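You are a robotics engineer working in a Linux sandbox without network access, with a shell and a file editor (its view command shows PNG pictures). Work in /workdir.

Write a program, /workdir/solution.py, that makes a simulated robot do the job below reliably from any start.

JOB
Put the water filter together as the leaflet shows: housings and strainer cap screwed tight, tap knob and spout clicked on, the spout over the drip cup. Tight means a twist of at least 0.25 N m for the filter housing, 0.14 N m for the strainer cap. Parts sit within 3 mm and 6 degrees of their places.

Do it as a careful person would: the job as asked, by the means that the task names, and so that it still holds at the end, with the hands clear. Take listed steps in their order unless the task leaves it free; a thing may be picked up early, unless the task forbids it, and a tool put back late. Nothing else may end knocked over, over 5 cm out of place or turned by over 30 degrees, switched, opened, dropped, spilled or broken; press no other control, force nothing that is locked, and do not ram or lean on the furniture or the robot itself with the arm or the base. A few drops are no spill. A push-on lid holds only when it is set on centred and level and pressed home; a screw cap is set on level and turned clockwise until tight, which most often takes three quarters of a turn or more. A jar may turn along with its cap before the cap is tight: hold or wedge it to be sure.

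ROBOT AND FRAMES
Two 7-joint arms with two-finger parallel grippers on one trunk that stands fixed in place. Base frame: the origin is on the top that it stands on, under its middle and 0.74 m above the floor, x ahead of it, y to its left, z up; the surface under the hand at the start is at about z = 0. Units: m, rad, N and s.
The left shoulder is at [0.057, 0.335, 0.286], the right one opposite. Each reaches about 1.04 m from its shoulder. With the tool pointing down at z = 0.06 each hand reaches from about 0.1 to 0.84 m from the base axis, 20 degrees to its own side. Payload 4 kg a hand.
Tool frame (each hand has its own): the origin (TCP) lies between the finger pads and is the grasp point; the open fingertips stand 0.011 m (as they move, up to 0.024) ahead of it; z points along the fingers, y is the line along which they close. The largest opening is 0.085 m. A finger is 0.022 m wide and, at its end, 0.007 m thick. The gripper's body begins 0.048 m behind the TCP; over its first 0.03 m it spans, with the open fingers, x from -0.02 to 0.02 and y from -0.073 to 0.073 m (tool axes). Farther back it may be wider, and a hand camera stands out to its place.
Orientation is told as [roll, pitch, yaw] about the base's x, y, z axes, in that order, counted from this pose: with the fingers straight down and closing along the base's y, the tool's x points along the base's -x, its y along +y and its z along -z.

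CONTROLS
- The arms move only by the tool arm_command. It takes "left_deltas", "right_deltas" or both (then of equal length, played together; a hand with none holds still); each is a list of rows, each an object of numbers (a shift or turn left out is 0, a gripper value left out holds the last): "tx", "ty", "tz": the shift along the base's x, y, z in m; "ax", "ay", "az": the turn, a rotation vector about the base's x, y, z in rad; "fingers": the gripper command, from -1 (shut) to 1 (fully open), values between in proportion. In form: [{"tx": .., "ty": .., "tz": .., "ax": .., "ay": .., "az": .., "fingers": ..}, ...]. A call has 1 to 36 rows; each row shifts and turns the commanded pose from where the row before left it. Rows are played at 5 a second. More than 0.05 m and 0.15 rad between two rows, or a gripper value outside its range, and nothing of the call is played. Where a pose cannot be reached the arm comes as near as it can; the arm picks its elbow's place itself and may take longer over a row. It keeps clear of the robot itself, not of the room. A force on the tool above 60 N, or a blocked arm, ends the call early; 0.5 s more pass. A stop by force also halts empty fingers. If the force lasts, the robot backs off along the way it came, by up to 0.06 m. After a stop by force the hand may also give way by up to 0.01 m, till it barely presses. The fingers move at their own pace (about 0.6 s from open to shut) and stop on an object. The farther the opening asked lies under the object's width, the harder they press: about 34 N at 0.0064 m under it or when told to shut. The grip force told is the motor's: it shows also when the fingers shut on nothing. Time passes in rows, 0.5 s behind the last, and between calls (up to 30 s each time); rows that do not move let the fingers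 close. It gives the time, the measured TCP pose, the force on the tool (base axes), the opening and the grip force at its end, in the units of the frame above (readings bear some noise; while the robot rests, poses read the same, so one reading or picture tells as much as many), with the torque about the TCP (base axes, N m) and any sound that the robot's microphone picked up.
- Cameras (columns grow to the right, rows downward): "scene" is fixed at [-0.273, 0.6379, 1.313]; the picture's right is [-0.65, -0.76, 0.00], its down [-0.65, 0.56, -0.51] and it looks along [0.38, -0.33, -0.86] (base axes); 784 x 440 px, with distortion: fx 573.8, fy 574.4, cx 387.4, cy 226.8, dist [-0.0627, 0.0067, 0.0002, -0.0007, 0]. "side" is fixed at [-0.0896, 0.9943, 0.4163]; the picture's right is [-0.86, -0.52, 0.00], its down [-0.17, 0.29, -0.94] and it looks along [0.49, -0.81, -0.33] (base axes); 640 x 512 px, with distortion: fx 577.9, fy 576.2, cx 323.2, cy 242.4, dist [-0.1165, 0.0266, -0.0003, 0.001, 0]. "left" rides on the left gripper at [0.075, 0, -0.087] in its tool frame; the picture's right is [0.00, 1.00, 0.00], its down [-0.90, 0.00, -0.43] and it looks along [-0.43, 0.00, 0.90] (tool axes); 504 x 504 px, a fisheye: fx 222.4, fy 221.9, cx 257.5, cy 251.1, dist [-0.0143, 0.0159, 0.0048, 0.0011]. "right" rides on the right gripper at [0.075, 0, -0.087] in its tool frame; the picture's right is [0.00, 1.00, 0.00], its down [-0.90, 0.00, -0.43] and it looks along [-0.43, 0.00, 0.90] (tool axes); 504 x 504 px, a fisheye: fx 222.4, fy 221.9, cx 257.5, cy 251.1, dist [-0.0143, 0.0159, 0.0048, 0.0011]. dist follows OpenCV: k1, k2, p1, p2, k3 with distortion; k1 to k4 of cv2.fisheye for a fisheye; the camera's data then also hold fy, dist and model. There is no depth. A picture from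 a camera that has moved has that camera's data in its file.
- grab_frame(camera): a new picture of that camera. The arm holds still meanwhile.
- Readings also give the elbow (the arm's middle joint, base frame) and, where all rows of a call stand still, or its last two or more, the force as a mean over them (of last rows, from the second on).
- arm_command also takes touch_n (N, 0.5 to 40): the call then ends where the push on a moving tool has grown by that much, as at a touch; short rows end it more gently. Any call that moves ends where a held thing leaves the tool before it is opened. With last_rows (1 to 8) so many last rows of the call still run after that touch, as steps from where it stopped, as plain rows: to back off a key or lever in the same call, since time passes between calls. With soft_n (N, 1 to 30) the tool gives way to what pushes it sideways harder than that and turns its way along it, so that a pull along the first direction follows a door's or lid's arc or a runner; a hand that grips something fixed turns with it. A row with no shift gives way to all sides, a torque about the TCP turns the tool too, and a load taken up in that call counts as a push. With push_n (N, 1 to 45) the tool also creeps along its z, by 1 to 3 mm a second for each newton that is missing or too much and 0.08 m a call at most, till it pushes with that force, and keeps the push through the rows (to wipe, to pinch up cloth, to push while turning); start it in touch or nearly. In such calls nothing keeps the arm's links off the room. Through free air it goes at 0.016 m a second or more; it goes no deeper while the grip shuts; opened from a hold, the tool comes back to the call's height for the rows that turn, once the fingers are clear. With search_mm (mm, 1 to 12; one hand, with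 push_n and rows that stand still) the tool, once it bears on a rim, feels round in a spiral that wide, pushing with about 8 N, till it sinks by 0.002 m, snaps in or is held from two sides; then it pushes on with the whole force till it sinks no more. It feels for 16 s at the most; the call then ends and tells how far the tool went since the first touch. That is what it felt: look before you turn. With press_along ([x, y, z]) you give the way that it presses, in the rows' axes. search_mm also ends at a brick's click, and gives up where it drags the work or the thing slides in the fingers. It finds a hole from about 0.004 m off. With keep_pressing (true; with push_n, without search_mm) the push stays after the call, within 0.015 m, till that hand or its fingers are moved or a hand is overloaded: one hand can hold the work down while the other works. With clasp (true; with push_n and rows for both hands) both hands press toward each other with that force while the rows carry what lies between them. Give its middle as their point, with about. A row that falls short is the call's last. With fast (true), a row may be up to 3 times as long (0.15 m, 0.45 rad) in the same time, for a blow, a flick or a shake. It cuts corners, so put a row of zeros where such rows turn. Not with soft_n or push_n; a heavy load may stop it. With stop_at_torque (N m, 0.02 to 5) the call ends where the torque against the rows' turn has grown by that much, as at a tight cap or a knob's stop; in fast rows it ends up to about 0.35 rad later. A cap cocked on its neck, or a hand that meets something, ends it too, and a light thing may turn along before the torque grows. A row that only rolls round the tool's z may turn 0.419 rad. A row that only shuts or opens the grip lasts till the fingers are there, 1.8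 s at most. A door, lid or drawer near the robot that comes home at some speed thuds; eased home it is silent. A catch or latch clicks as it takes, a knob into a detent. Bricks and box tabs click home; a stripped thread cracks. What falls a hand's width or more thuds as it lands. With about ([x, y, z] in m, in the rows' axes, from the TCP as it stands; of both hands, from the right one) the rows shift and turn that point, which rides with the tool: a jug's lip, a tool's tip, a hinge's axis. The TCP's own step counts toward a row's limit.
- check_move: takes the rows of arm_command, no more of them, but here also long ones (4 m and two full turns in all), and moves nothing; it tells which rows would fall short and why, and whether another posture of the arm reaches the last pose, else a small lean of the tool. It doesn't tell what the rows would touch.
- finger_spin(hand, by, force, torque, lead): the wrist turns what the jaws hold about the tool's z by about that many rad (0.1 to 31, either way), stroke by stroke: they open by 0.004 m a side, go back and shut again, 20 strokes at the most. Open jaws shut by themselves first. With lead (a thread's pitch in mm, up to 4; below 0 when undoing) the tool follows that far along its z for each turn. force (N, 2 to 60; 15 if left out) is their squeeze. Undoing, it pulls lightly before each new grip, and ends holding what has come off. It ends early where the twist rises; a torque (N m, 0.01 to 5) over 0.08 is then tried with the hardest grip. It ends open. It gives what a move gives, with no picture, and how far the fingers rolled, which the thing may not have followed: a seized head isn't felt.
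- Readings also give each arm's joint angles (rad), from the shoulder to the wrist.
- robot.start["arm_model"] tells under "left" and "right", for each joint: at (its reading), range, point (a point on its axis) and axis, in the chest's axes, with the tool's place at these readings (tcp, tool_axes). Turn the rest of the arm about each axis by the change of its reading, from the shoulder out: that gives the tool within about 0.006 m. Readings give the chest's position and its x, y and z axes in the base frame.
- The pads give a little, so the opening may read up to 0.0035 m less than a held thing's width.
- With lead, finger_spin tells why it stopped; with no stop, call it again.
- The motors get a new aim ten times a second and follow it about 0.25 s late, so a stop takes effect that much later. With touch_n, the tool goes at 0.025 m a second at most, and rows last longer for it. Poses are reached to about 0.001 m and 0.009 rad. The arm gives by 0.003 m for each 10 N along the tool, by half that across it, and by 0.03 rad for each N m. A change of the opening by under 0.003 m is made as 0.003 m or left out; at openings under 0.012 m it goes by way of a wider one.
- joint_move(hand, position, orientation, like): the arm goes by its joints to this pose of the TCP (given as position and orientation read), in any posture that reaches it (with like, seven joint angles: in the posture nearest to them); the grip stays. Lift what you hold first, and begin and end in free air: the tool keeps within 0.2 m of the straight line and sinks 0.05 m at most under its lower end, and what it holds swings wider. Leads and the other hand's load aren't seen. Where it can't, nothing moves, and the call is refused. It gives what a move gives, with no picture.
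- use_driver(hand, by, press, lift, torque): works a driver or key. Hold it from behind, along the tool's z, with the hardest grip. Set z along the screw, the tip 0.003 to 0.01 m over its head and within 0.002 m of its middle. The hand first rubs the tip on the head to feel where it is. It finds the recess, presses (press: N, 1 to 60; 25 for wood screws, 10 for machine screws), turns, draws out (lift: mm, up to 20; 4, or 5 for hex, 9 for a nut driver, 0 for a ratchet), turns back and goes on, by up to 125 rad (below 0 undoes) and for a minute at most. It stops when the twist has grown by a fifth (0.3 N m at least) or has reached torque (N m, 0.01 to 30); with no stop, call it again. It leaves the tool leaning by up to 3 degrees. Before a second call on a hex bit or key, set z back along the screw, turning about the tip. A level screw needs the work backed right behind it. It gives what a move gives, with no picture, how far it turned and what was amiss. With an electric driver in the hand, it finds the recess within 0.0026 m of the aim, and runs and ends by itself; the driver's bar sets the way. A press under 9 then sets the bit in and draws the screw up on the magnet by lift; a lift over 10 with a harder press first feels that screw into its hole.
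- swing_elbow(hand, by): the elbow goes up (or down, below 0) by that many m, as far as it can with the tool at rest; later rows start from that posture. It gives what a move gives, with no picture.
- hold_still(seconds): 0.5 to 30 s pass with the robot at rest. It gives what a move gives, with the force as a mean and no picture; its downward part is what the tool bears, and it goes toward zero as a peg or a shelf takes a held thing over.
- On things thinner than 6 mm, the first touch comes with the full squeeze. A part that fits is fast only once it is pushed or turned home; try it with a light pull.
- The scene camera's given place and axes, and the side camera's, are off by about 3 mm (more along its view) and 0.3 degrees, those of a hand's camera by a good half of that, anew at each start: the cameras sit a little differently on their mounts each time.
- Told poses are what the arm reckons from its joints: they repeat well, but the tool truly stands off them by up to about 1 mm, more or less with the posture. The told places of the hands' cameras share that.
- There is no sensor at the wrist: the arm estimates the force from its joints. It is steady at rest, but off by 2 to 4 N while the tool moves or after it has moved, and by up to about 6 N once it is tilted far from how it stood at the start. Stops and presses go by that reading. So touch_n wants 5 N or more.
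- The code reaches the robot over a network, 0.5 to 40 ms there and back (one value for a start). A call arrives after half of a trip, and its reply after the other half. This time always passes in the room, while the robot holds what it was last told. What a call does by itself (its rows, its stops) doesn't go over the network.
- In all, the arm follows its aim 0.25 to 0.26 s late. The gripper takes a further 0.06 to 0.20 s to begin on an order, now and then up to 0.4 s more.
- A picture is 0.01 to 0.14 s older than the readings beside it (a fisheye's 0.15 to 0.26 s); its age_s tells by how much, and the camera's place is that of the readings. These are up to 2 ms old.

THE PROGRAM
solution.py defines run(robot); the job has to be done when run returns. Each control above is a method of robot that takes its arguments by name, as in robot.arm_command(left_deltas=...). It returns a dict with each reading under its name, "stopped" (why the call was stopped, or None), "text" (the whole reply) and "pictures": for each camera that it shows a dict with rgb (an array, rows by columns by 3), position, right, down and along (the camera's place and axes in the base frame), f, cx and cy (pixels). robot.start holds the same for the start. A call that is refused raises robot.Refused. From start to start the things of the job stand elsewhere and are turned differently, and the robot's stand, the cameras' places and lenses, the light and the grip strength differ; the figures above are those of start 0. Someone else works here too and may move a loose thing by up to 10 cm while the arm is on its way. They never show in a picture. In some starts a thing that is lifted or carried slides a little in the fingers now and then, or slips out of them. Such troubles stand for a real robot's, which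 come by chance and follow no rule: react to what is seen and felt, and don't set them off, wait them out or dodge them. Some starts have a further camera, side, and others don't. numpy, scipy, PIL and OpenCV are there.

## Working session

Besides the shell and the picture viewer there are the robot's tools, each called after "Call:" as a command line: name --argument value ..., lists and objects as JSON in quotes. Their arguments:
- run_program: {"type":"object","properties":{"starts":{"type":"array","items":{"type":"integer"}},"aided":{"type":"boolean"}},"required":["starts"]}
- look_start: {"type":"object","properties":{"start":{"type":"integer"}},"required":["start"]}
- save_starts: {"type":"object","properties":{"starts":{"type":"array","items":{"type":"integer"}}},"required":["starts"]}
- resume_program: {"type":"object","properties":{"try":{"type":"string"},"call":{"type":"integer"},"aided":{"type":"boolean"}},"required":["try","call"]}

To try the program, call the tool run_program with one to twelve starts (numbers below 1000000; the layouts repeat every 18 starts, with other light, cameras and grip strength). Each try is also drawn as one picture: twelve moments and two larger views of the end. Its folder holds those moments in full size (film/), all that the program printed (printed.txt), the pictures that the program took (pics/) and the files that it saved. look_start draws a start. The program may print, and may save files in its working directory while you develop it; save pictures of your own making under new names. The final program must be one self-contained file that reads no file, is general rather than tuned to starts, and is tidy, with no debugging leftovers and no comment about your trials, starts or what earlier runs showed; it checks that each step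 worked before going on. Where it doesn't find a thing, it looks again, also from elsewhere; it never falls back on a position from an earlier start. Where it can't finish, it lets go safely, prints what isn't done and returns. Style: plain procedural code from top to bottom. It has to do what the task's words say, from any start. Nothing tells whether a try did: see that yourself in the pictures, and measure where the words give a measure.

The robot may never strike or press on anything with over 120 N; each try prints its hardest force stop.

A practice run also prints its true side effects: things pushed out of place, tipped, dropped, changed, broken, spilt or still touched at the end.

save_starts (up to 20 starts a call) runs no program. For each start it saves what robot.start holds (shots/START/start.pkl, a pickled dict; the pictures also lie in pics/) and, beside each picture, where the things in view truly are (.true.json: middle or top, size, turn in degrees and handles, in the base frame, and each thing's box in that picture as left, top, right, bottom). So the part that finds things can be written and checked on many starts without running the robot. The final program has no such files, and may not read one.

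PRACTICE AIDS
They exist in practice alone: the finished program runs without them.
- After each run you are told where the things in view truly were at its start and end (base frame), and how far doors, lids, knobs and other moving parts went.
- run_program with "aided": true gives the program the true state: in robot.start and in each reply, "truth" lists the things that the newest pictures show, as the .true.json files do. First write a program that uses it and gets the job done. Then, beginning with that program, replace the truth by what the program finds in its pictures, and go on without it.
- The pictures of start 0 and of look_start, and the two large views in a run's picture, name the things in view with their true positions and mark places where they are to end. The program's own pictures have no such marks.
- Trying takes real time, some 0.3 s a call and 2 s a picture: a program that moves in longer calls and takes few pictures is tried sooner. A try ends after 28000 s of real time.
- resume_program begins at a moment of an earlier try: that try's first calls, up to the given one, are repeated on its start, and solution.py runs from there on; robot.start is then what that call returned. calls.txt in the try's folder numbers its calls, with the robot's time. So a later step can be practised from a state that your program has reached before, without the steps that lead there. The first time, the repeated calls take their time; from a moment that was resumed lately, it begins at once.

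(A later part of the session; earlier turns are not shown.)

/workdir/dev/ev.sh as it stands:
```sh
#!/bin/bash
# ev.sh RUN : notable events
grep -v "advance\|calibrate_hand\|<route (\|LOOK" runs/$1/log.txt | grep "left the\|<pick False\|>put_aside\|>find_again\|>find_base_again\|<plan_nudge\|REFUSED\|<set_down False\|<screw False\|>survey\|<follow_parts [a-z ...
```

Call:
run_program --starts '[101,102,103,104,105,106,107,108,109,110,111,112]' --aided true

```text
start 101: the program ran to its end; ended at 3299 s after 1649 calls; force stops 0; side effects: none; picture: runs/037_start101/film.png
truly, at the start (base frame, m): water filter base middle [0.335, -0.141, 0.029], turned -88.0 degrees; sealing ring middle [0.25, 0.26, 0.015], turned -90.0 degrees; sediment cartridge middle [0.334, 0.237, 0.052], turned 71.0 degrees; sealing ring middle [0.25, 0.172, 0.015], turned -90.0 degrees; carbon cartridge middle [0.538, -0.54, 0.048], turned -123.0 degrees; sealing ring middle [0.25, -0.415, 0.015], turned -90.0 degrees; mineral cartridge middle [0.412, 0.129, 0.052], turned -48.0 degrees; mesh strainer middle [0.442, 0.194, 0.02], turned -121.0 degrees; drip cup middle [0.11, -0.535, 0.012], turned 131.0 degrees; filter housing middle [0.59, 0.192, 0.027], turned 37.0 degrees; filter housing middle [0.423, 0.253, 0.031], turned -98.0 degrees; filter housing middle [0.159, -0.223, 0.027], turned -39.0 degrees; strainer cap middle [0.306, 0.386, 0.015], turned -47.0 degrees; spout middle [0.403, -0.53, 0.071], turned -90.0 degrees; tap knob middle [0.365, -0.473, 0.015], turned -81.0 degrees; water filter leaflet middle [0.601, -0.159, 0.133], turned -89.0 degrees
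truly, at the end (base frame, m): water filter base middle [0.336, -0.141, 0.029], turned -88.0 degrees; sealing ring middle [0.368, -0.099, 0.038], turned 163.0 degrees; sediment cartridge middle [0.365, -0.019, 0.084], turned 42.0 degrees; sealing ring middle [0.366, -0.021, 0.038], turned -63.0 degrees; carbon cartridge middle [0.368, -0.1, 0.084], turned -63.0 degrees; sealing ring middle [0.371, -0.18, 0.038], turned -130.0 degrees; mineral cartridge middle [0.37, -0.18, 0.084], turned 172.0 degrees; mesh strainer middle [0.283, -0.023, 0.052], turned 150.0 degrees; drip cup middle [0.303, -0.271, 0.048], turned -164.0 degrees; filter housing middle [0.368, -0.1, 0.094], turned 10.0 degrees; filter housing middle [0.366, -0.02, 0.094], turned 68.0 degrees; filter housing middle [0.371, -0.18, 0.094], turned -80.0 degrees; strainer cap middle [0.282, -0.023, 0.058], turned -173.0 degrees; spout middle [0.345, -0.271, 0.104], turned -88.0 degrees; tap knob middle [0.287, -0.183, 0.05], turned -16.0 degrees
The water filter is put together.
sim 3299 s, cpu 244 s, 177 MB, 1649 calls

start 102: the program ran to its end; ended at 2830 s after 1453 calls; force stops 0; side effects: none; picture: runs/037_start102/film.png
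truly, at the start (base frame, m): water filter base middle [0.342, -0.14, 0.029], turned -90.0 degrees; sealing ring middle [0.25, 0.26, 0.015], turned -90.0 degrees; sediment cartridge middle [0.321, 0.172, 0.052], turned -88.0 degrees; sealing ring middle [0.25, 0.172, 0.015], turned -90.0 degrees; carbon cartridge middle [0.457, -0.299, 0.048], turned -178.0 degrees; sealing ring middle [0.214, -0.469, 0.015], turned -80.0 degrees; mineral cartridge middle [0.426, 0.112, 0.052], turned -31.0 degrees; mesh strainer middle [0.087, 0.104, 0.016], turned 129.0 degrees; drip cup middle [0.404, -0.435, 0.016], turned 22.0 degrees; filter housing middle [0.562, 0.169, 0.027], turned 74.0 degrees; filter housing middle [0.166, -0.057, 0.027], turned 143.0 degrees; filter housing middle [0.173, -0.298, 0.027], turned 81.0 degrees; strainer cap middle [0.115, 0.045, 0.015], turned -132.0 degrees; spout middle [0.385, -0.554, 0.071], turned -80.0 degrees; tap knob middle [0.354, -0.514, 0.015], turned 115.0 degrees; cartridge tray middle [0.342, 0.19, 0.006], turned -90.0 degrees
truly, at the end (base frame, m): water filter base middle [0.342, -0.14, 0.029], turned -90.0 degrees; sealing ring middle [0.376, -0.021, 0.038], turned -86.0 degrees; sediment cartridge middle [0.376, -0.02, 0.084], turned -107.0 degrees; sealing ring middle [0.375, -0.18, 0.038], turned -67.0 degrees; carbon cartridge middle [0.376, -0.099, 0.084], turned -138.0 degrees; sealing ring middle [0.376, -0.101, 0.038], turned -86.0 degrees; mineral cartridge middle [0.375, -0.179, 0.084], turned -51.0 degrees; mesh strainer middle [0.291, -0.02, 0.052], turned -25.0 degrees; drip cup middle [0.305, -0.27, 0.048], turned 63.0 degrees; filter housing middle [0.376, -0.02, 0.094], turned 169.0 degrees;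 filter housing middle [0.376, -0.1, 0.094], turned -102.0 degrees; filter housing middle [0.376, -0.18, 0.094], turned 94.0 degrees; strainer cap middle [0.292, -0.02, 0.058], turned 75.0 degrees; spout middle [0.347, -0.27, 0.104], turned -90.0 degrees; tap knob middle [0.292, -0.18, 0.05], turned -141.0 degrees
The water filter is put together.
sim 2830 s, cpu 239 s, 198 MB, 1453 calls

start 103: the program ran to its end; ended at 3213 s after 1634 calls; force stops 0; side effects: filter carbon was dropped, not set down; filter carbon housing was dropped, not set down; filter spout was dropped, not set down; picture: runs/037_start103/film.png
truly, at the start (base frame, m): water filter base middle [0.342, -0.175, 0.029], turned -91.0 degrees; sealing ring middle [0.22, 0.201, 0.015], turned -92.0 degrees; sediment cartridge middle [0.294, 0.094, 0.052], turned 7.0 degrees; sealing ring middle [0.218, 0.113, 0.015], turned -92.0 degrees; carbon cartridge middle [0.226, -0.584, 0.052], turned -151.0 degrees; sealing ring middle [0.25, -0.465, 0.015], turned -90.0 degrees; mineral cartridge middle [0.411, 0.144, 0.052], turned -172.0 degrees; mesh strainer middle [0.249, 0.035, 0.02], turned 19.0 degrees; drip cup middle [0.598, -0.448, 0.012], turned 55.0 degrees; filter housing middle [0.451, 0.291, 0.027], turned -11.0 degrees; filter housing middle [0.139, -0.115, 0.027], turned -4.0 degrees; filter housing middle [0.387, -0.687, 0.027], turned 164.0 degrees; strainer cap middle [0.516, 0.142, 0.015], turned 35.0 degrees; spout middle [0.403, -0.58, 0.071], turned -90.0 degrees; tap knob middle [0.285, -0.521, 0.015], turned 1.0 degrees; water filter leaflet middle [0.606, -0.186, 0.133], turned -90.0 degrees
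truly, at the end (base frame, m): water filter base middle [0.341, -0.175, 0.029], turned -90.0 degrees; sediment cartridge middle [0.377, -0.055, 0.084], turned -4.0 degrees; sealing ring middle [0.376, -0.136, 0.039], turned 45.0 degrees; carbon cartridge middle [0.377, -0.134, 0.084], turned 155.0 degrees; sealing ring middle [0.376, -0.215, 0.039], turned -140.0 degrees; mineral cartridge middle [0.375, -0.215, 0.084], turned 158.0 degrees; mesh strainer middle [0.292, -0.055, 0.052], turned -156.0 degrees; drip cup middle [0.303, -0.305, 0.048], turned 90.0 degrees; filter housing middle [0.375, -0.215, 0.094], turned -136.0 degrees; filter housing middle [0.376, -0.135, 0.094], turned -98.0 degrees; filter housing middle [0.376, -0.055, 0.094], turned 169.0 degrees; strainer cap middle [0.292, -0.054, 0.058], turned -27.0 degrees; spout middle [0.345, -0.306, 0.104], turned -89.0 degrees; tap knob middle [0.291, -0.214, 0.05], turned -162.0 degrees
The water filter is put together.
sim 3213 s, cpu 232 s, 173 MB, 1634 calls

start 104: the program ran to its end; ended at 1296 s after 644 calls; force stops 0; side effects: none; picture: runs/037_start104/film.png
truly, at the start (base frame, m): water filter base middle [0.268, -0.213, 0.029], turned 74.0 degrees; sealing ring middle [0.193, 0.196, 0.015], turned -98.0 degrees; sediment cartridge middle [0.274, 0.109, 0.052], turned -98.0 degrees; sealing ring middle [0.181, 0.109, 0.015], turned -98.0 degrees; carbon cartridge middle [0.079, -0.439, 0.048], turned -49.0 degrees; sealing ring middle [0.23, -0.497, 0.015], turned -93.0 degrees; mineral cartridge middle [0.325, 0.342, 0.048], turned 110.0 degrees; mesh strainer middle [0.236, 0.023, 0.02], turned -131.0 degrees; drip cup middle [0.269, -0.62, 0.016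], turned -118.0 degrees; filter housing middle [0.534, 0.135, 0.027], turned 60.0 degrees; filter housing middle [0.366, 0.116, 0.031], turned -129.0 degrees; filter housing middle [0.382, -0.558, 0.031], turned -168.0 degrees; strainer cap middle [0.372, 0.012, 0.019], turned -143.0 degrees; spout middle [0.375, -0.621, 0.071], turned -93.0 degrees; tap knob middle [0.329, -0.539, 0.015], turned -27.0 degrees; water filter leaflet middle [0.548, -0.21, 0.133], turned -88.0 degrees
truly, at the end (base frame, m): water filter base middle [0.268, -0.213, 0.029], turned 74.0 degrees; sealing ring middle [0.245, -0.166, 0.039], turned -176.0 degrees; sediment cartridge middle [0.202, -0.32, 0.084], turned 17.0 degrees; sealing ring middle [0.202, -0.319, 0.039], turned 88.0 degrees; carbon cartridge middle [0.224, -0.243, 0.084], turned 55.0 degrees; sealing ring middle [0.225, -0.243, 0.039], turned 21.0 degrees; mineral cartridge middle [0.46, 0.625, 0.017], turned 83.0 degrees; mesh strainer middle [0.236, 0.023, 0.02], turned -131.0 degrees; drip cup middle [0.269, -0.62, 0.016], turned -118.0 degrees; filter housing middle [0.534, 0.135, 0.027], turned 60.0 degrees; filter housing middle [0.328, 0.144, 0.031], turned 140.0 degrees; filter housing middle [0.382, -0.558, 0.031], turned -168.0 degrees; strainer cap middle [0.372, 0.012, 0.019], turned -143.0 degrees; spout middle [0.375, -0.621, 0.071], turned -93.0 degrees; tap knob middle [0.329, -0.539, 0.015], turned -27.0 degrees
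Not fitted: mineral cartridge, housing 1, housing 2, housing 3, mesh strainer, strainer cap, tap knob, drip cup, spout
sim 1296 s, cpu 161 s, 190 MB, 644 calls

start 105: the program ran to its end; ended at 2140 s after 1013 calls; force stops 0; side effects: none; picture: runs/037_start105/film.png
truly, at the start (base frame, m): water filter base middle [0.302, -0.152, 0.029], turned -56.0 degrees; sealing ring middle [0.25, 0.26, 0.015], turned -90.0 degrees; sediment cartridge middle [0.342, 0.184, 0.052], turned -90.0 degrees; sealing ring middle [0.25, 0.172, 0.015], turned -90.0 degrees; carbon cartridge middle [0.541, -0.389, 0.048], turned -47.0 degrees; sealing ring middle [0.25, -0.415, 0.015], turned -90.0 degrees; mineral cartridge middle [0.525, 0.216, 0.048], turned 50.0 degrees; mesh strainer middle [0.526, 0.124, 0.016], turned -124.0 degrees; drip cup middle [0.132, -0.453, 0.012], turned -137.0 degrees; filter housing middle [0.341, 0.226, 0.03], turned -82.0 degrees; filter housing middle [0.451, 0.125, 0.057], turned 16.0 degrees; filter housing middle [0.432, -0.41, 0.057], turned -90.0 degrees; strainer cap middle [0.063, 0.071, 0.015], turned 144.0 degrees; spout middle [0.403, -0.53, 0.071], turned -90.0 degrees; tap knob middle [0.313, -0.477, 0.015], turned 167.0 degrees; water filter leaflet middle [0.6, -0.126, 0.133], turned -90.0 degrees
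truly, at the end (base frame, m): water filter base middle [0.302, -0.152, 0.029], turned -56.0 degrees; sealing ring middle [0.264, -0.034, 0.038], turned 175.0 degrees; sediment cartridge middle [0.265, -0.034, 0.084], turned -117.0 degrees; sealing ring middle [0.307, -0.099, 0.039], turned -51.0 degrees; carbon cartridge middle [0.308, -0.1, 0.084], turned 80.0 degrees; sealing ring middle [0.353, -0.166, 0.038], turned -129.0 degrees; mineral cartridge middle [0.351, -0.167, 0.084], turned 9.0 degrees; mesh strainer middle [0.533, 0.066, 0.012], turned -169.0 degrees; drip cup middle [0.132, -0.453, 0.012], turned -137.0 degrees; filter housing middle [0.352, -0.167, 0.094], turned 110.0 degrees; filter housing middle [0.308, -0.1, 0.094], turned 5.0 degrees; filter housing middle [0.264, -0.033, 0.094], turned -37.0 degrees; strainer cap middle [0.063, 0.071, 0.015], turned 144.0 degrees; spout middle [0.403, -0.53, 0.071], turned -90.0 degrees; tap knob middle [0.313, -0.477, 0.015], turned 167.0 degrees
Not fitted: mesh strainer, strainer cap, tap knob, drip cup, spout
sim 2140 s, cpu 314 s, 174 MB, 1013 calls

start 106: the program ran to its end; ended at 1158 s after 579 calls; force stops 0; side effects: filter mineral seal on the floor; picture: runs/037_start106/film.png
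truly, at the start (base frame, m): water filter base middle [0.296, -0.166, 0.029], turned -84.0 degrees; sealing ring middle [0.2, 0.21, 0.015], turned -90.0 degrees; sediment cartridge middle [0.292, 0.135, 0.052], turned -90.0 degrees; sealing ring middle [0.2, 0.122, 0.015], turned -90.0 degrees; carbon cartridge middle [0.186, -0.671, 0.048], turned 164.0 degrees; sealing ring middle [0.194, -0.43, 0.015], turned -96.0 degrees; mineral cartridge middle [0.069, 0.212, 0.048], turned 90.0 degrees; mesh strainer middle [0.172, -0.103, 0.016], turned -5.0 degrees; drip cup middle [0.356, -0.67, 0.012], turned -171.0 degrees; filter housing middle [0.42, 0.312, 0.027], turned 159.0 degrees; filter housing middle [0.379, 0.191, 0.031], turned -86.0 degrees; filter housing middle [0.501, -0.497, 0.027], turned 67.0 degrees; strainer cap middle [0.555, 0.184, 0.015], turned 100.0 degrees; spout middle [0.334, -0.56, 0.071], turned -96.0 degrees; tap knob middle [0.262, -0.49, 0.015], turned 177.0 degrees; water filter leaflet middle [0.551, -0.134, 0.133], turned -89.0 degrees
truly, at the end (base frame, m): water filter base middle [0.296, -0.166, 0.029], turned -84.0 degrees; sealing ring middle [0.324, -0.123, 0.039], turned -114.0 degrees; sediment cartridge middle [0.292, 0.135, 0.052], turned -90.0 degrees; sealing ring middle [0.317, -0.043, 0.039], turned 118.0 degrees; carbon cartridge middle [0.186, -0.671, 0.048], turned 164.0 degrees; sealing ring middle [-1.693, -0.883, -0.713], turned 5.0 degrees; mineral cartridge middle [0.069, 0.212, 0.048], turned 90.0 degrees; mesh strainer middle [0.172, -0.103, 0.016], turned -5.0 degrees; drip cup middle [0.356, -0.67, 0.012], turned -171.0 degrees; filter housing middle [0.42, 0.312, 0.027], turned 159.0 degrees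; filter housing middle [0.379, 0.191, 0.031], turned -159.0 degrees; filter housing middle [0.501, -0.497, 0.027], turned 67.0 degrees; strainer cap middle [0.555, 0.184, 0.015], turned 100.0 degrees; spout middle [0.334, -0.56, 0.071], turned -96.0 degrees; tap knob middle [0.262, -0.49, 0.015], turned 177.0 degrees
Not fitted: sealing ring 3, sediment cartridge, carbon cartridge, mineral cartridge, housing 1, housing 2, housing 3, mesh strainer, strainer cap, tap knob, drip cup, spout
sim 1158 s, cpu 132 s, 173 MB, 579 calls

start 107: the program ran to its end; ended at 957 s after 484 calls; force stops 0; side effects: none; picture: runs/037_start107/film.png
truly, at the start (base frame, m): water filter base middle [0.254, -0.192, 0.029], turned 100.0 degrees; sealing ring middle [0.2, 0.21, 0.015], turned -90.0 degrees; sediment cartridge middle [0.305, 0.105, 0.052], turned 75.0 degrees; sealing ring middle [0.2, 0.122, 0.015], turned -90.0 degrees; carbon cartridge middle [0.05, -0.603, 0.048], turned -119.0 degrees; sealing ring middle [0.2, -0.465, 0.015], turned -90.0 degrees; mineral cartridge middle [0.068, 0.048, 0.048], turned -93.0 degrees; mesh strainer middle [0.059, -0.129, 0.016], turned 74.0 degrees; drip cup middle [0.1, -0.431, 0.012], turned -22.0 degrees; filter housing middle [0.489, 0.161, 0.027], turned -125.0 degrees; filter housing middle [0.374, 0.064, 0.031], turned 179.0 degrees; filter housing middle [0.547, -0.534, 0.027], turned 95.0 degrees; strainer cap middle [0.307, 0.331, 0.015], turned -50.0 degrees; spout middle [0.353, -0.58, 0.071], turned -90.0 degrees; tap knob middle [0.261, -0.551, 0.015], turned -4.0 degrees; water filter leaflet middle [0.542, -0.19, 0.133], turned -90.0 degrees
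truly, at the end (base frame, m): water filter base middle [0.254, -0.192, 0.029], turned 100.0 degrees; sealing ring middle [0.227, -0.238, 0.039], turned 125.0 degrees; sediment cartridge middle [0.305, 0.105, 0.052], turned 75.0 degrees; sealing ring middle [0.242, -0.316, 0.039], turned 30.0 degrees; carbon cartridge middle [0.05, -0.603, 0.048], turned -119.0 degrees; sealing ring middle [0.238, -0.285, 0.051], turned -123.0 degrees; mineral cartridge middle [0.068, 0.048, 0.048], turned -93.0 degrees; mesh strainer middle [0.059, -0.129, 0.016], turned 74.0 degrees; drip cup middle [0.1, -0.431, 0.012], turned -22.0 degrees; filter housing middle [0.489, 0.161, 0.027], turned -125.0 degrees; filter housing middle [0.374, 0.064, 0.031], turned 175.0 degrees; filter housing middle [0.547, -0.534, 0.027], turned 95.0 degrees; strainer cap middle [0.307, 0.331, 0.015], turned -50.0 degrees; spout middle [0.353, -0.58, 0.071], turned -90.0 degrees; tap knob middle [0.261, -0.551, 0.015], turned -4.0 degrees
Not fitted: sealing ring 3, sediment cartridge, carbon cartridge, mineral cartridge, housing 1, housing 2, housing 3, mesh strainer, strainer cap, tap knob, drip cup, spout
sim 957 s, cpu 112 s, 176 MB, 484 calls

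start 108: the program ran to its end; ended at 1010 s after 496 calls; force stops 0; side effects: none; picture: runs/037_start108/film.png
truly, at the start (base frame, m): water filter base middle [0.334, 0.061, 0.029], turned -79.0 degrees; sealing ring middle [0.25, 0.46, 0.015], turned -90.0 degrees; sediment cartridge middle [0.382, 0.346, 0.052], turned -55.0 degrees; sealing ring middle [0.25, 0.372, 0.015], turned -90.0 degrees; carbon cartridge middle [0.413, -0.25, 0.052], turned 2.0 degrees; sealing ring middle [0.228, -0.208, 0.015], turned -85.0 degrees; mineral cartridge middle [0.4, 0.455, 0.052], turned -56.0 degrees; mesh strainer middle [0.392, 0.525, 0.016], turned -93.0 degrees; drip cup middle [0.55, -0.222, 0.012], turned 90.0 degrees; filter housing middle [0.586, 0.382, 0.027], turned -34.0 degrees; filter housing middle [0.138, 0.477, 0.027], turned -111.0 degrees; filter housing middle [0.383, -0.453, 0.027], turned -33.0 degrees; strainer cap middle [0.179, 0.16, 0.015], turned 72.0 degrees; spout middle [0.389, -0.31, 0.071], turned -85.0 degrees; tap knob middle [0.366, -0.262, 0.015], turned 9.0 degrees; water filter leaflet middle [0.603, 0.064, 0.133], turned -89.0 degrees
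truly, at the end (base frame, m): water filter base middle [0.334, 0.061, 0.029], turned -79.0 degrees; sealing ring middle [0.361, 0.107, 0.039], turned -78.0 degrees; sediment cartridge middle [0.382, 0.346, 0.052], turned -55.0 degrees; sealing ring middle [0.438, -0.075, 0.026], turned 80.0 degrees; carbon cartridge middle [0.413, -0.25, 0.052], turned 2.0 degrees; sealing ring middle [0.346, 0.184, 0.039], turned -120.0 degrees; mineral cartridge middle [0.4, 0.455, 0.052], turned -56.0 degrees; mesh strainer middle [0.392, 0.525, 0.016], turned -93.0 degrees; drip cup middle [0.55, -0.222, 0.012], turned 90.0 degrees; filter housing middle [0.586, 0.382, 0.027], turned -34.0 degrees; filter housing middle [0.138, 0.477, 0.027], turned -111.0 degrees; filter housing middle [0.383, -0.453, 0.027], turned -33.0 degrees; strainer cap middle [0.179, 0.16, 0.015], turned 72.0 degrees; spout middle [0.389, -0.31, 0.071], turned -85.0 degrees; tap knob middle [0.366, -0.262, 0.015], turned 9.0 degrees
Not fitted: sealing ring 3, sediment cartridge, carbon cartridge, mineral cartridge, housing 1, housing 2, housing 3, mesh strainer, strainer cap, tap knob, drip cup, spout
sim 1010 s, cpu 115 s, 174 MB, 496 calls

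start 109: the program ran to its end; ended at 1685 s after 824 calls; force stops 0; side effects: none; picture: runs/037_start109/film.png
truly, at the start (base frame, m): water filter base middle [0.35, 0.067, 0.029], turned -92.0 degrees; sealing ring middle [0.248, 0.452, 0.015], turned -93.0 degrees; sediment cartridge middle [0.312, 0.388, 0.052], turned 48.0 degrees; sealing ring middle [0.243, 0.365, 0.015], turned -93.0 degrees; carbon cartridge middle [0.286, -0.382, 0.052], turned 104.0 degrees; sealing ring middle [0.257, -0.239, 0.015], turned -89.0 degrees; mineral cartridge middle [0.19, 0.547, 0.048], turned 38.0 degrees; mesh strainer middle [0.172, 0.455, 0.008], turned -114.0 degrees; drip cup middle [0.176, -0.005, 0.012], turned -17.0 degrees; filter housing middle [0.295, 0.579, 0.027], turned 141.0 degrees; filter housing middle [0.579, 0.353, 0.027], turned 75.0 degrees; filter housing middle [0.153, -0.177, 0.027], turned -89.0 degrees; strainer cap middle [0.176, 0.138, 0.015], turned -67.0 degrees; spout middle [0.411, -0.351, 0.071], turned -89.0 degrees; tap knob middle [0.328, -0.282, 0.015], turned 17.0 degrees; water filter leaflet middle [0.592, 0.06, 0.133], turned -90.0 degrees
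truly, at the end (base frame, m): water filter base middle [0.349, 0.067, 0.029], turned -91.0 degrees; sealing ring middle [0.382, 0.027, 0.039], turned -165.0 degrees; sediment cartridge middle [0.386, 0.188, 0.084], turned 23.0 degrees; sealing ring middle [0.385, 0.186, 0.038], turned -37.0 degrees; carbon cartridge middle [0.384, 0.107, 0.084], turned 169.0 degrees; sealing ring middle [0.384, 0.107, 0.039], turned -102.0 degrees; mineral cartridge middle [0.382, 0.026, 0.084], turned -63.0 degrees; mesh strainer middle [0.172, 0.455, 0.008], turned -114.0 degrees; drip cup middle [0.176, -0.005, 0.012], turned -17.0 degrees; filter housing middle [0.384, 0.107, 0.103], turned -113.0 degrees; filter housing middle [0.386, 0.187, 0.094], turned 79.0 degrees; filter housing middle [0.153, -0.177, 0.027], turned -89.0 degrees; strainer cap middle [0.176, 0.138, 0.015], turned -67.0 degrees; spout middle [0.411, -0.351, 0.071], turned -89.0 degrees; tap knob middle [0.328, -0.282, 0.015], turned 17.0 degrees
Not fitted: sealing ring 2, carbon cartridge, housing 2, housing 3, mesh strainer, strainer cap, tap knob, drip cup, spout
sim 1685 s, cpu 170 s, 194 MB, 824 calls

start 110: the program ran to its end; ended at 2933 s after 1456 calls; force stops 0; side effects: filter sediment housing was dropped, not set down; filter spout was dropped, not set down; filter mineral was dropped, not set down; picture: runs/037_start110/film.png
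truly, at the start (base frame, m): water filter base middle [0.342, -0.14, 0.029], turned -90.0 degrees; sealing ring middle [0.25, 0.26, 0.015], turned -90.0 degrees; sediment cartridge middle [0.359, 0.172, 0.052], turned 175.0 degrees; sealing ring middle [0.25, 0.172, 0.015], turned -90.0 degrees; carbon cartridge middle [0.261, -0.502, 0.052], turned 32.0 degrees; sealing ring middle [0.25, -0.415, 0.015], turned -90.0 degrees; mineral cartridge middle [0.314, 0.349, 0.048], turned 74.0 degrees; mesh strainer middle [0.326, 0.118, 0.02], turned 24.0 degrees; drip cup middle [0.159, -0.601, 0.012], turned -8.0 degrees; filter housing middle [0.533, 0.216, 0.027], turned -101.0 degrees; filter housing middle [0.199, -0.027, 0.027], turned -103.0 degrees; filter housing middle [0.174, -0.223, 0.027], turned 111.0 degrees; strainer cap middle [0.582, 0.334, 0.015], turned 52.0 degrees; spout middle [0.403, -0.53, 0.071], turned -90.0 degrees; tap knob middle [0.333, -0.411, 0.015], turned -100.0 degrees; water filter leaflet middle [0.604, -0.091, 0.133], turned -91.0 degrees
truly, at the end (base frame, m): water filter base middle [0.342, -0.14, 0.029], turned -90.0 degrees; sealing ring middle [0.376, -0.101, 0.038], turned -79.0 degrees; sediment cartridge middle [0.375, -0.019, 0.084], turned 154.0 degrees; sealing ring middle [0.377, -0.021, 0.039], turned -58.0 degrees; carbon cartridge middle [0.376, -0.1, 0.084], turned 113.0 degrees; sealing ring middle [0.375, -0.179, 0.038], turned -58.0 degrees; mineral cartridge middle [0.377, -0.181, 0.084], turned 8.0 degrees; mesh strainer middle [0.292, -0.021, 0.052], turned 12.0 degrees; drip cup middle [0.304, -0.27, 0.048], turned -35.0 degrees; filter housing middle [0.376, -0.18, 0.094], turned 99.0 degrees;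 filter housing middle [0.376, -0.1, 0.094], turned -168.0 degrees; filter housing middle [0.376, -0.02, 0.094], turned 157.0 degrees; strainer cap middle [0.292, -0.02, 0.058], turned -90.0 degrees; spout middle [0.347, -0.271, 0.104], turned -89.0 degrees; tap knob middle [0.292, -0.18, 0.05], turned 33.0 degrees
The water filter is put together.
sim 2933 s, cpu 297 s, 198 MB, 1456 calls

start 111: the program ran to its end; ended at 2139 s after 1028 calls; force stops 0; side effects: none; picture: runs/037_start111/film.png
truly, at the start (base frame, m): water filter base middle [0.343, -0.148, 0.029], turned -87.0 degrees; sealing ring middle [0.242, 0.25, 0.015], turned -88.0 degrees; sediment cartridge middle [0.343, 0.197, 0.052], turned -175.0 degrees; sealing ring middle [0.245, 0.162, 0.015], turned -88.0 degrees; carbon cartridge middle [0.202, -0.227, 0.048], turned -155.0 degrees; sealing ring middle [0.25, -0.415, 0.015], turned -90.0 degrees; mineral cartridge middle [0.174, -0.12, 0.048], turned -4.0 degrees; mesh strainer middle [0.454, 0.096, 0.02], turned -42.0 degrees; drip cup middle [0.299, -0.541, 0.016], turned -115.0 degrees; filter housing middle [0.211, 0.367, 0.027], turned -34.0 degrees; filter housing middle [0.384, 0.37, 0.027], turned -1.0 degrees; filter housing middle [0.31, -0.665, 0.027], turned -14.0 degrees; strainer cap middle [0.406, 0.257, 0.019], turned -25.0 degrees; spout middle [0.403, -0.53, 0.071], turned -90.0 degrees; tap knob middle [0.371, -0.467, 0.015], turned 4.0 degrees; water filter leaflet middle [0.603, -0.087, 0.133], turned -89.0 degrees
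truly, at the end (base frame, m): water filter base middle [0.344, -0.148, 0.029], turned -87.0 degrees; sealing ring middle [0.379, -0.186, 0.039], turned 129.0 degrees; sediment cartridge middle [0.37, -0.027, 0.084], turned 172.0 degrees; sealing ring middle [0.372, -0.026, 0.039], turned 152.0 degrees; carbon cartridge middle [0.376, -0.107, 0.084], turned -132.0 degrees; sealing ring middle [0.375, -0.107, 0.039], turned -111.0 degrees; mineral cartridge middle [0.38, -0.187, 0.084], turned 19.0 degrees; mesh strainer middle [0.287, -0.032, 0.052], turned -58.0 degrees; drip cup middle [0.299, -0.541, 0.016], turned -115.0 degrees; filter housing middle [0.371, -0.027, 0.094], turned 166.0 degrees; filter housing middle [0.38, -0.187, 0.094], turned -159.0 degrees; filter housing middle [0.376, -0.107, 0.094], turned -83.0 degrees; strainer cap middle [0.287, -0.031, 0.064], turned -87.0 degrees; spout middle [0.403, -0.53, 0.071], turned -90.0 degrees; tap knob middle [0.371, -0.467, 0.015], turned 4.0 degrees
Not fitted: mesh strainer, strainer cap, tap knob, drip cup, spout
sim 2139 s, cpu 305 s, 175 MB, 1028 calls

start 112: the program ran to its end; ended at 3631 s after 1746 calls; force stops 0; side effects: filter carbon was dropped, not set down; filter carbon housing was dropped, not set down; filter spout was dropped, not set down; picture: runs/037_start112/film.png
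truly, at the start (base frame, m): water filter base middle [0.287, -0.172, 0.029], turned -88.0 degrees; sealing ring middle [0.193, 0.249, 0.015], turned -91.0 degrees; sediment cartridge middle [0.284, 0.172, 0.052], turned -91.0 degrees; sealing ring middle [0.191, 0.161, 0.015], turned -91.0 degrees; carbon cartridge middle [0.213, -0.635, 0.052], turned 150.0 degrees; sealing ring middle [0.175, -0.502, 0.015], turned -87.0 degrees; mineral cartridge middle [0.108, -0.032, 0.048], turned 41.0 degrees; mesh strainer middle [0.521, 0.227, 0.016], turned 33.0 degrees; drip cup middle [0.557, -0.558, 0.012], turned 136.0 degrees; filter housing middle [0.282, 0.347, 0.027], turned 170.0 degrees; filter housing middle [0.323, 0.256, 0.031], turned 153.0 degrees; filter housing middle [0.357, -0.541, 0.031], turned -171.0 degrees; strainer cap middle [0.162, -0.123, 0.015], turned 49.0 degrees; spout middle [0.334, -0.608, 0.071], turned -87.0 degrees; tap knob middle [0.263, -0.508, 0.015], turned -161.0 degrees; water filter leaflet middle [0.516, -0.204, 0.133], turned -89.0 degrees
truly, at the end (base frame, m): water filter base middle [0.288, -0.172, 0.029], turned -88.0 degrees; sealing ring middle [0.319, -0.131, 0.039], turned -118.0 degrees; sediment cartridge middle [0.317, -0.05, 0.084], turned -109.0 degrees; sealing ring middle [0.318, -0.05, 0.039], turned -64.0 degrees; carbon cartridge middle [0.321, -0.13, 0.084], turned -116.0 degrees; sealing ring middle [0.324, -0.211, 0.038], turned -41.0 degrees; mineral cartridge middle [0.323, -0.211, 0.084], turned -7.0 degrees; mesh strainer middle [0.233, -0.054, 0.052], turned -117.0 degrees; drip cup middle [0.254, -0.302, 0.048], turned -163.0 degrees; filter housing middle [0.318, -0.051, 0.094], turned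 61.0 degrees; filter housing middle [0.32, -0.131, 0.094], turned 177.0 degrees; filter housing middle [0.323, -0.211, 0.094], turned 13.0 degrees; strainer cap middle [0.234, -0.053, 0.058], turned 112.0 degrees; spout middle [0.527, 0.122, 0.01], turned -36.0 degrees; tap knob middle [0.239, -0.213, 0.05], turned 106.0 degrees; spout tray middle [0.27, -0.552, 0.011], turned -87.0 degrees
debug time limit
sim 3632 s, cpu 746 s, 207 MB, 1747 calls
```

```bash
cd /workdir; for k in 109 111; do echo "== $k"; W=140 dev/ev.sh 037_start$k | tail -22; done; grep -c "FORCED DROP" runs/037_*/log.txt | tr '\n' ' '
```

```text
== 109
 429.3 >survey (view,view,view)
 499.3 <find_parts (ring) ring@[407. 265. 13.] err [ 1.9 0.9 -0.5] tilt 24.5/24 m0.76 
 559.7 #285 l 7x[ -0.3 0.3 121. -0. 0.1 0. ] -> [313. 388.1 196.7] F [ 1. -0.9 2.2] Tz 0.03 w 22.1 STOP: stopped in row 5 (left hand): the h
 559.7 <put False 
 559.7 >put_aside sedi left
 584.5 >survey (view,view,view)
 655.4 <find_parts (sedi) sedi@[309. 385. 52.] err [-0.4 0.5 -0.5] tilt 0.0/0 m0.72 [cpu 1.8]
 727.8 FORCED DROP look carbon cartridge
 731.5 <put False 
 731.5 >put_aside carb right
 755.6 >survey (view,view,view)
 826.9 <find_parts (carb) carb@[387. 107. 83.] err [ 1.9 0.7 -0.6] tilt 0.0/0 m0.73 [cpu 2.8]
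1079.1 FORCED DROP look housing
1083.1 <put False 
1083.1 >put_aside hous left
1105.5 >survey (view,view,view)
1175.4 <sits False ring@[384. 107. 39.] err [ 0. 0.5 -0.3] tilt 0.0/0 m0.13 
1175.4 <sits False carb@[384. 107. 84.] err [ 0. 0.4 -0.3] tilt 0.0/0 m0.01 
1175.4 <find_parts (hous) hous@[384. 107. 103.] err [-0.2 0.2 -0.1] tilt 0.0/0 m0.75 [cpu 4.1]
1245.5 >survey
1386.0 >survey
1526.2 >survey
== 111
 531.3 <sits False sedi@[371. -28. 84.] err [ 1.3 -1.1 -0.4] tilt 0.0/0 m0.29 
 531.3 >find_again sedi
 553.8 <find_parts (sedi) sedi@[371. -27. 83.] err [ 1.2 -0.2 -0.6] tilt 0.0/0 m0.74 [cpu 1.1]
 658.3 FORCED DROP swing housing
 660.9 <put False 
 660.9 >put_aside hous left
 680.5 >survey (view,view,view)
 743.5 <find_parts (hous) hous@[444. 389. 27.] err [ 1. -0.9 0.2] tilt 90.0/90 m0.79 [cpu 2.7]
1243.6 FORCED DROP lift strainer
1246.3 <put False 
1246.3 >put_aside stra left
1270.2 >survey (view,view,view)
1334.8 <find_parts (stra) stra@[400. 187. 20.] err [ 0.2 -0.1 0. ] tilt 0.0/0 m0.68 [cpu 8.5]
1424.4 FORCED DROP look cap
1428.6 <put False 
1428.6 >put_aside cap right
1448.8 >survey (view,view,view)
1511.7 <sits False stra@[288. -33. 52.] err [ 0.6 -0.6 -0.1] tilt 0.0/0 m0.26 
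1511.7 <find_parts (cap) cap@[287. -33. 64.] err [ 0.3 -1.6 -0.2] tilt 0.0/0 m0.73 [cpu 2.5]
1597.7 >survey
1765.1 >survey
1934.4 >survey
runs/037_start101/log.txt:8 runs/037_start102/log.txt:8 runs/037_start103/log.txt:8 runs/037_start104/log.txt:2 runs/037_start105/log.txt:4 runs/037_start106/log.txt:1 runs/037_start107/log.txt:1 runs/037_start108/log.txt:1 runs/037_start109/log.txt:3 runs/037_start110/log.txt:8 runs/037_start111/log.txt:5 runs/037_start112/log.txt:8 
```

```bash
cd /workdir; ls; wc -l src/*.py; cat dev/build.sh
```

```text
dev
pics
runs
shots
solution.py
src
start0
  200 src/a_core.py
  170 src/b_things.py
  286 src/c_vision.py
  217 src/d_find.py
  190 src/e_move.py
  220 src/g_plan.py
  233 src/h_look.py
  403 src/j_job.py
 1919 total
#!/bin/bash
# build.sh            -> clean solution.py ;  build.sh '{start:[steps]}' -> with the debug tail
cd /workdir
python - "$@" <<'PY'
import glob,sys
s='\n\n\n'.join(open(f).read().strip('\n') for f in sorted(glob.glob('src/[a-y]_*.py')))+'\n'
if len(sys.argv)>1: s+='\n_ONLY = '+sys.argv[1]+'\n'+open('dev/z_debug.py').read()
open('solution.py','w').write(s); compile(s,'solution.py','exec'); print(s.count('\n'),'lines')
PY
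```

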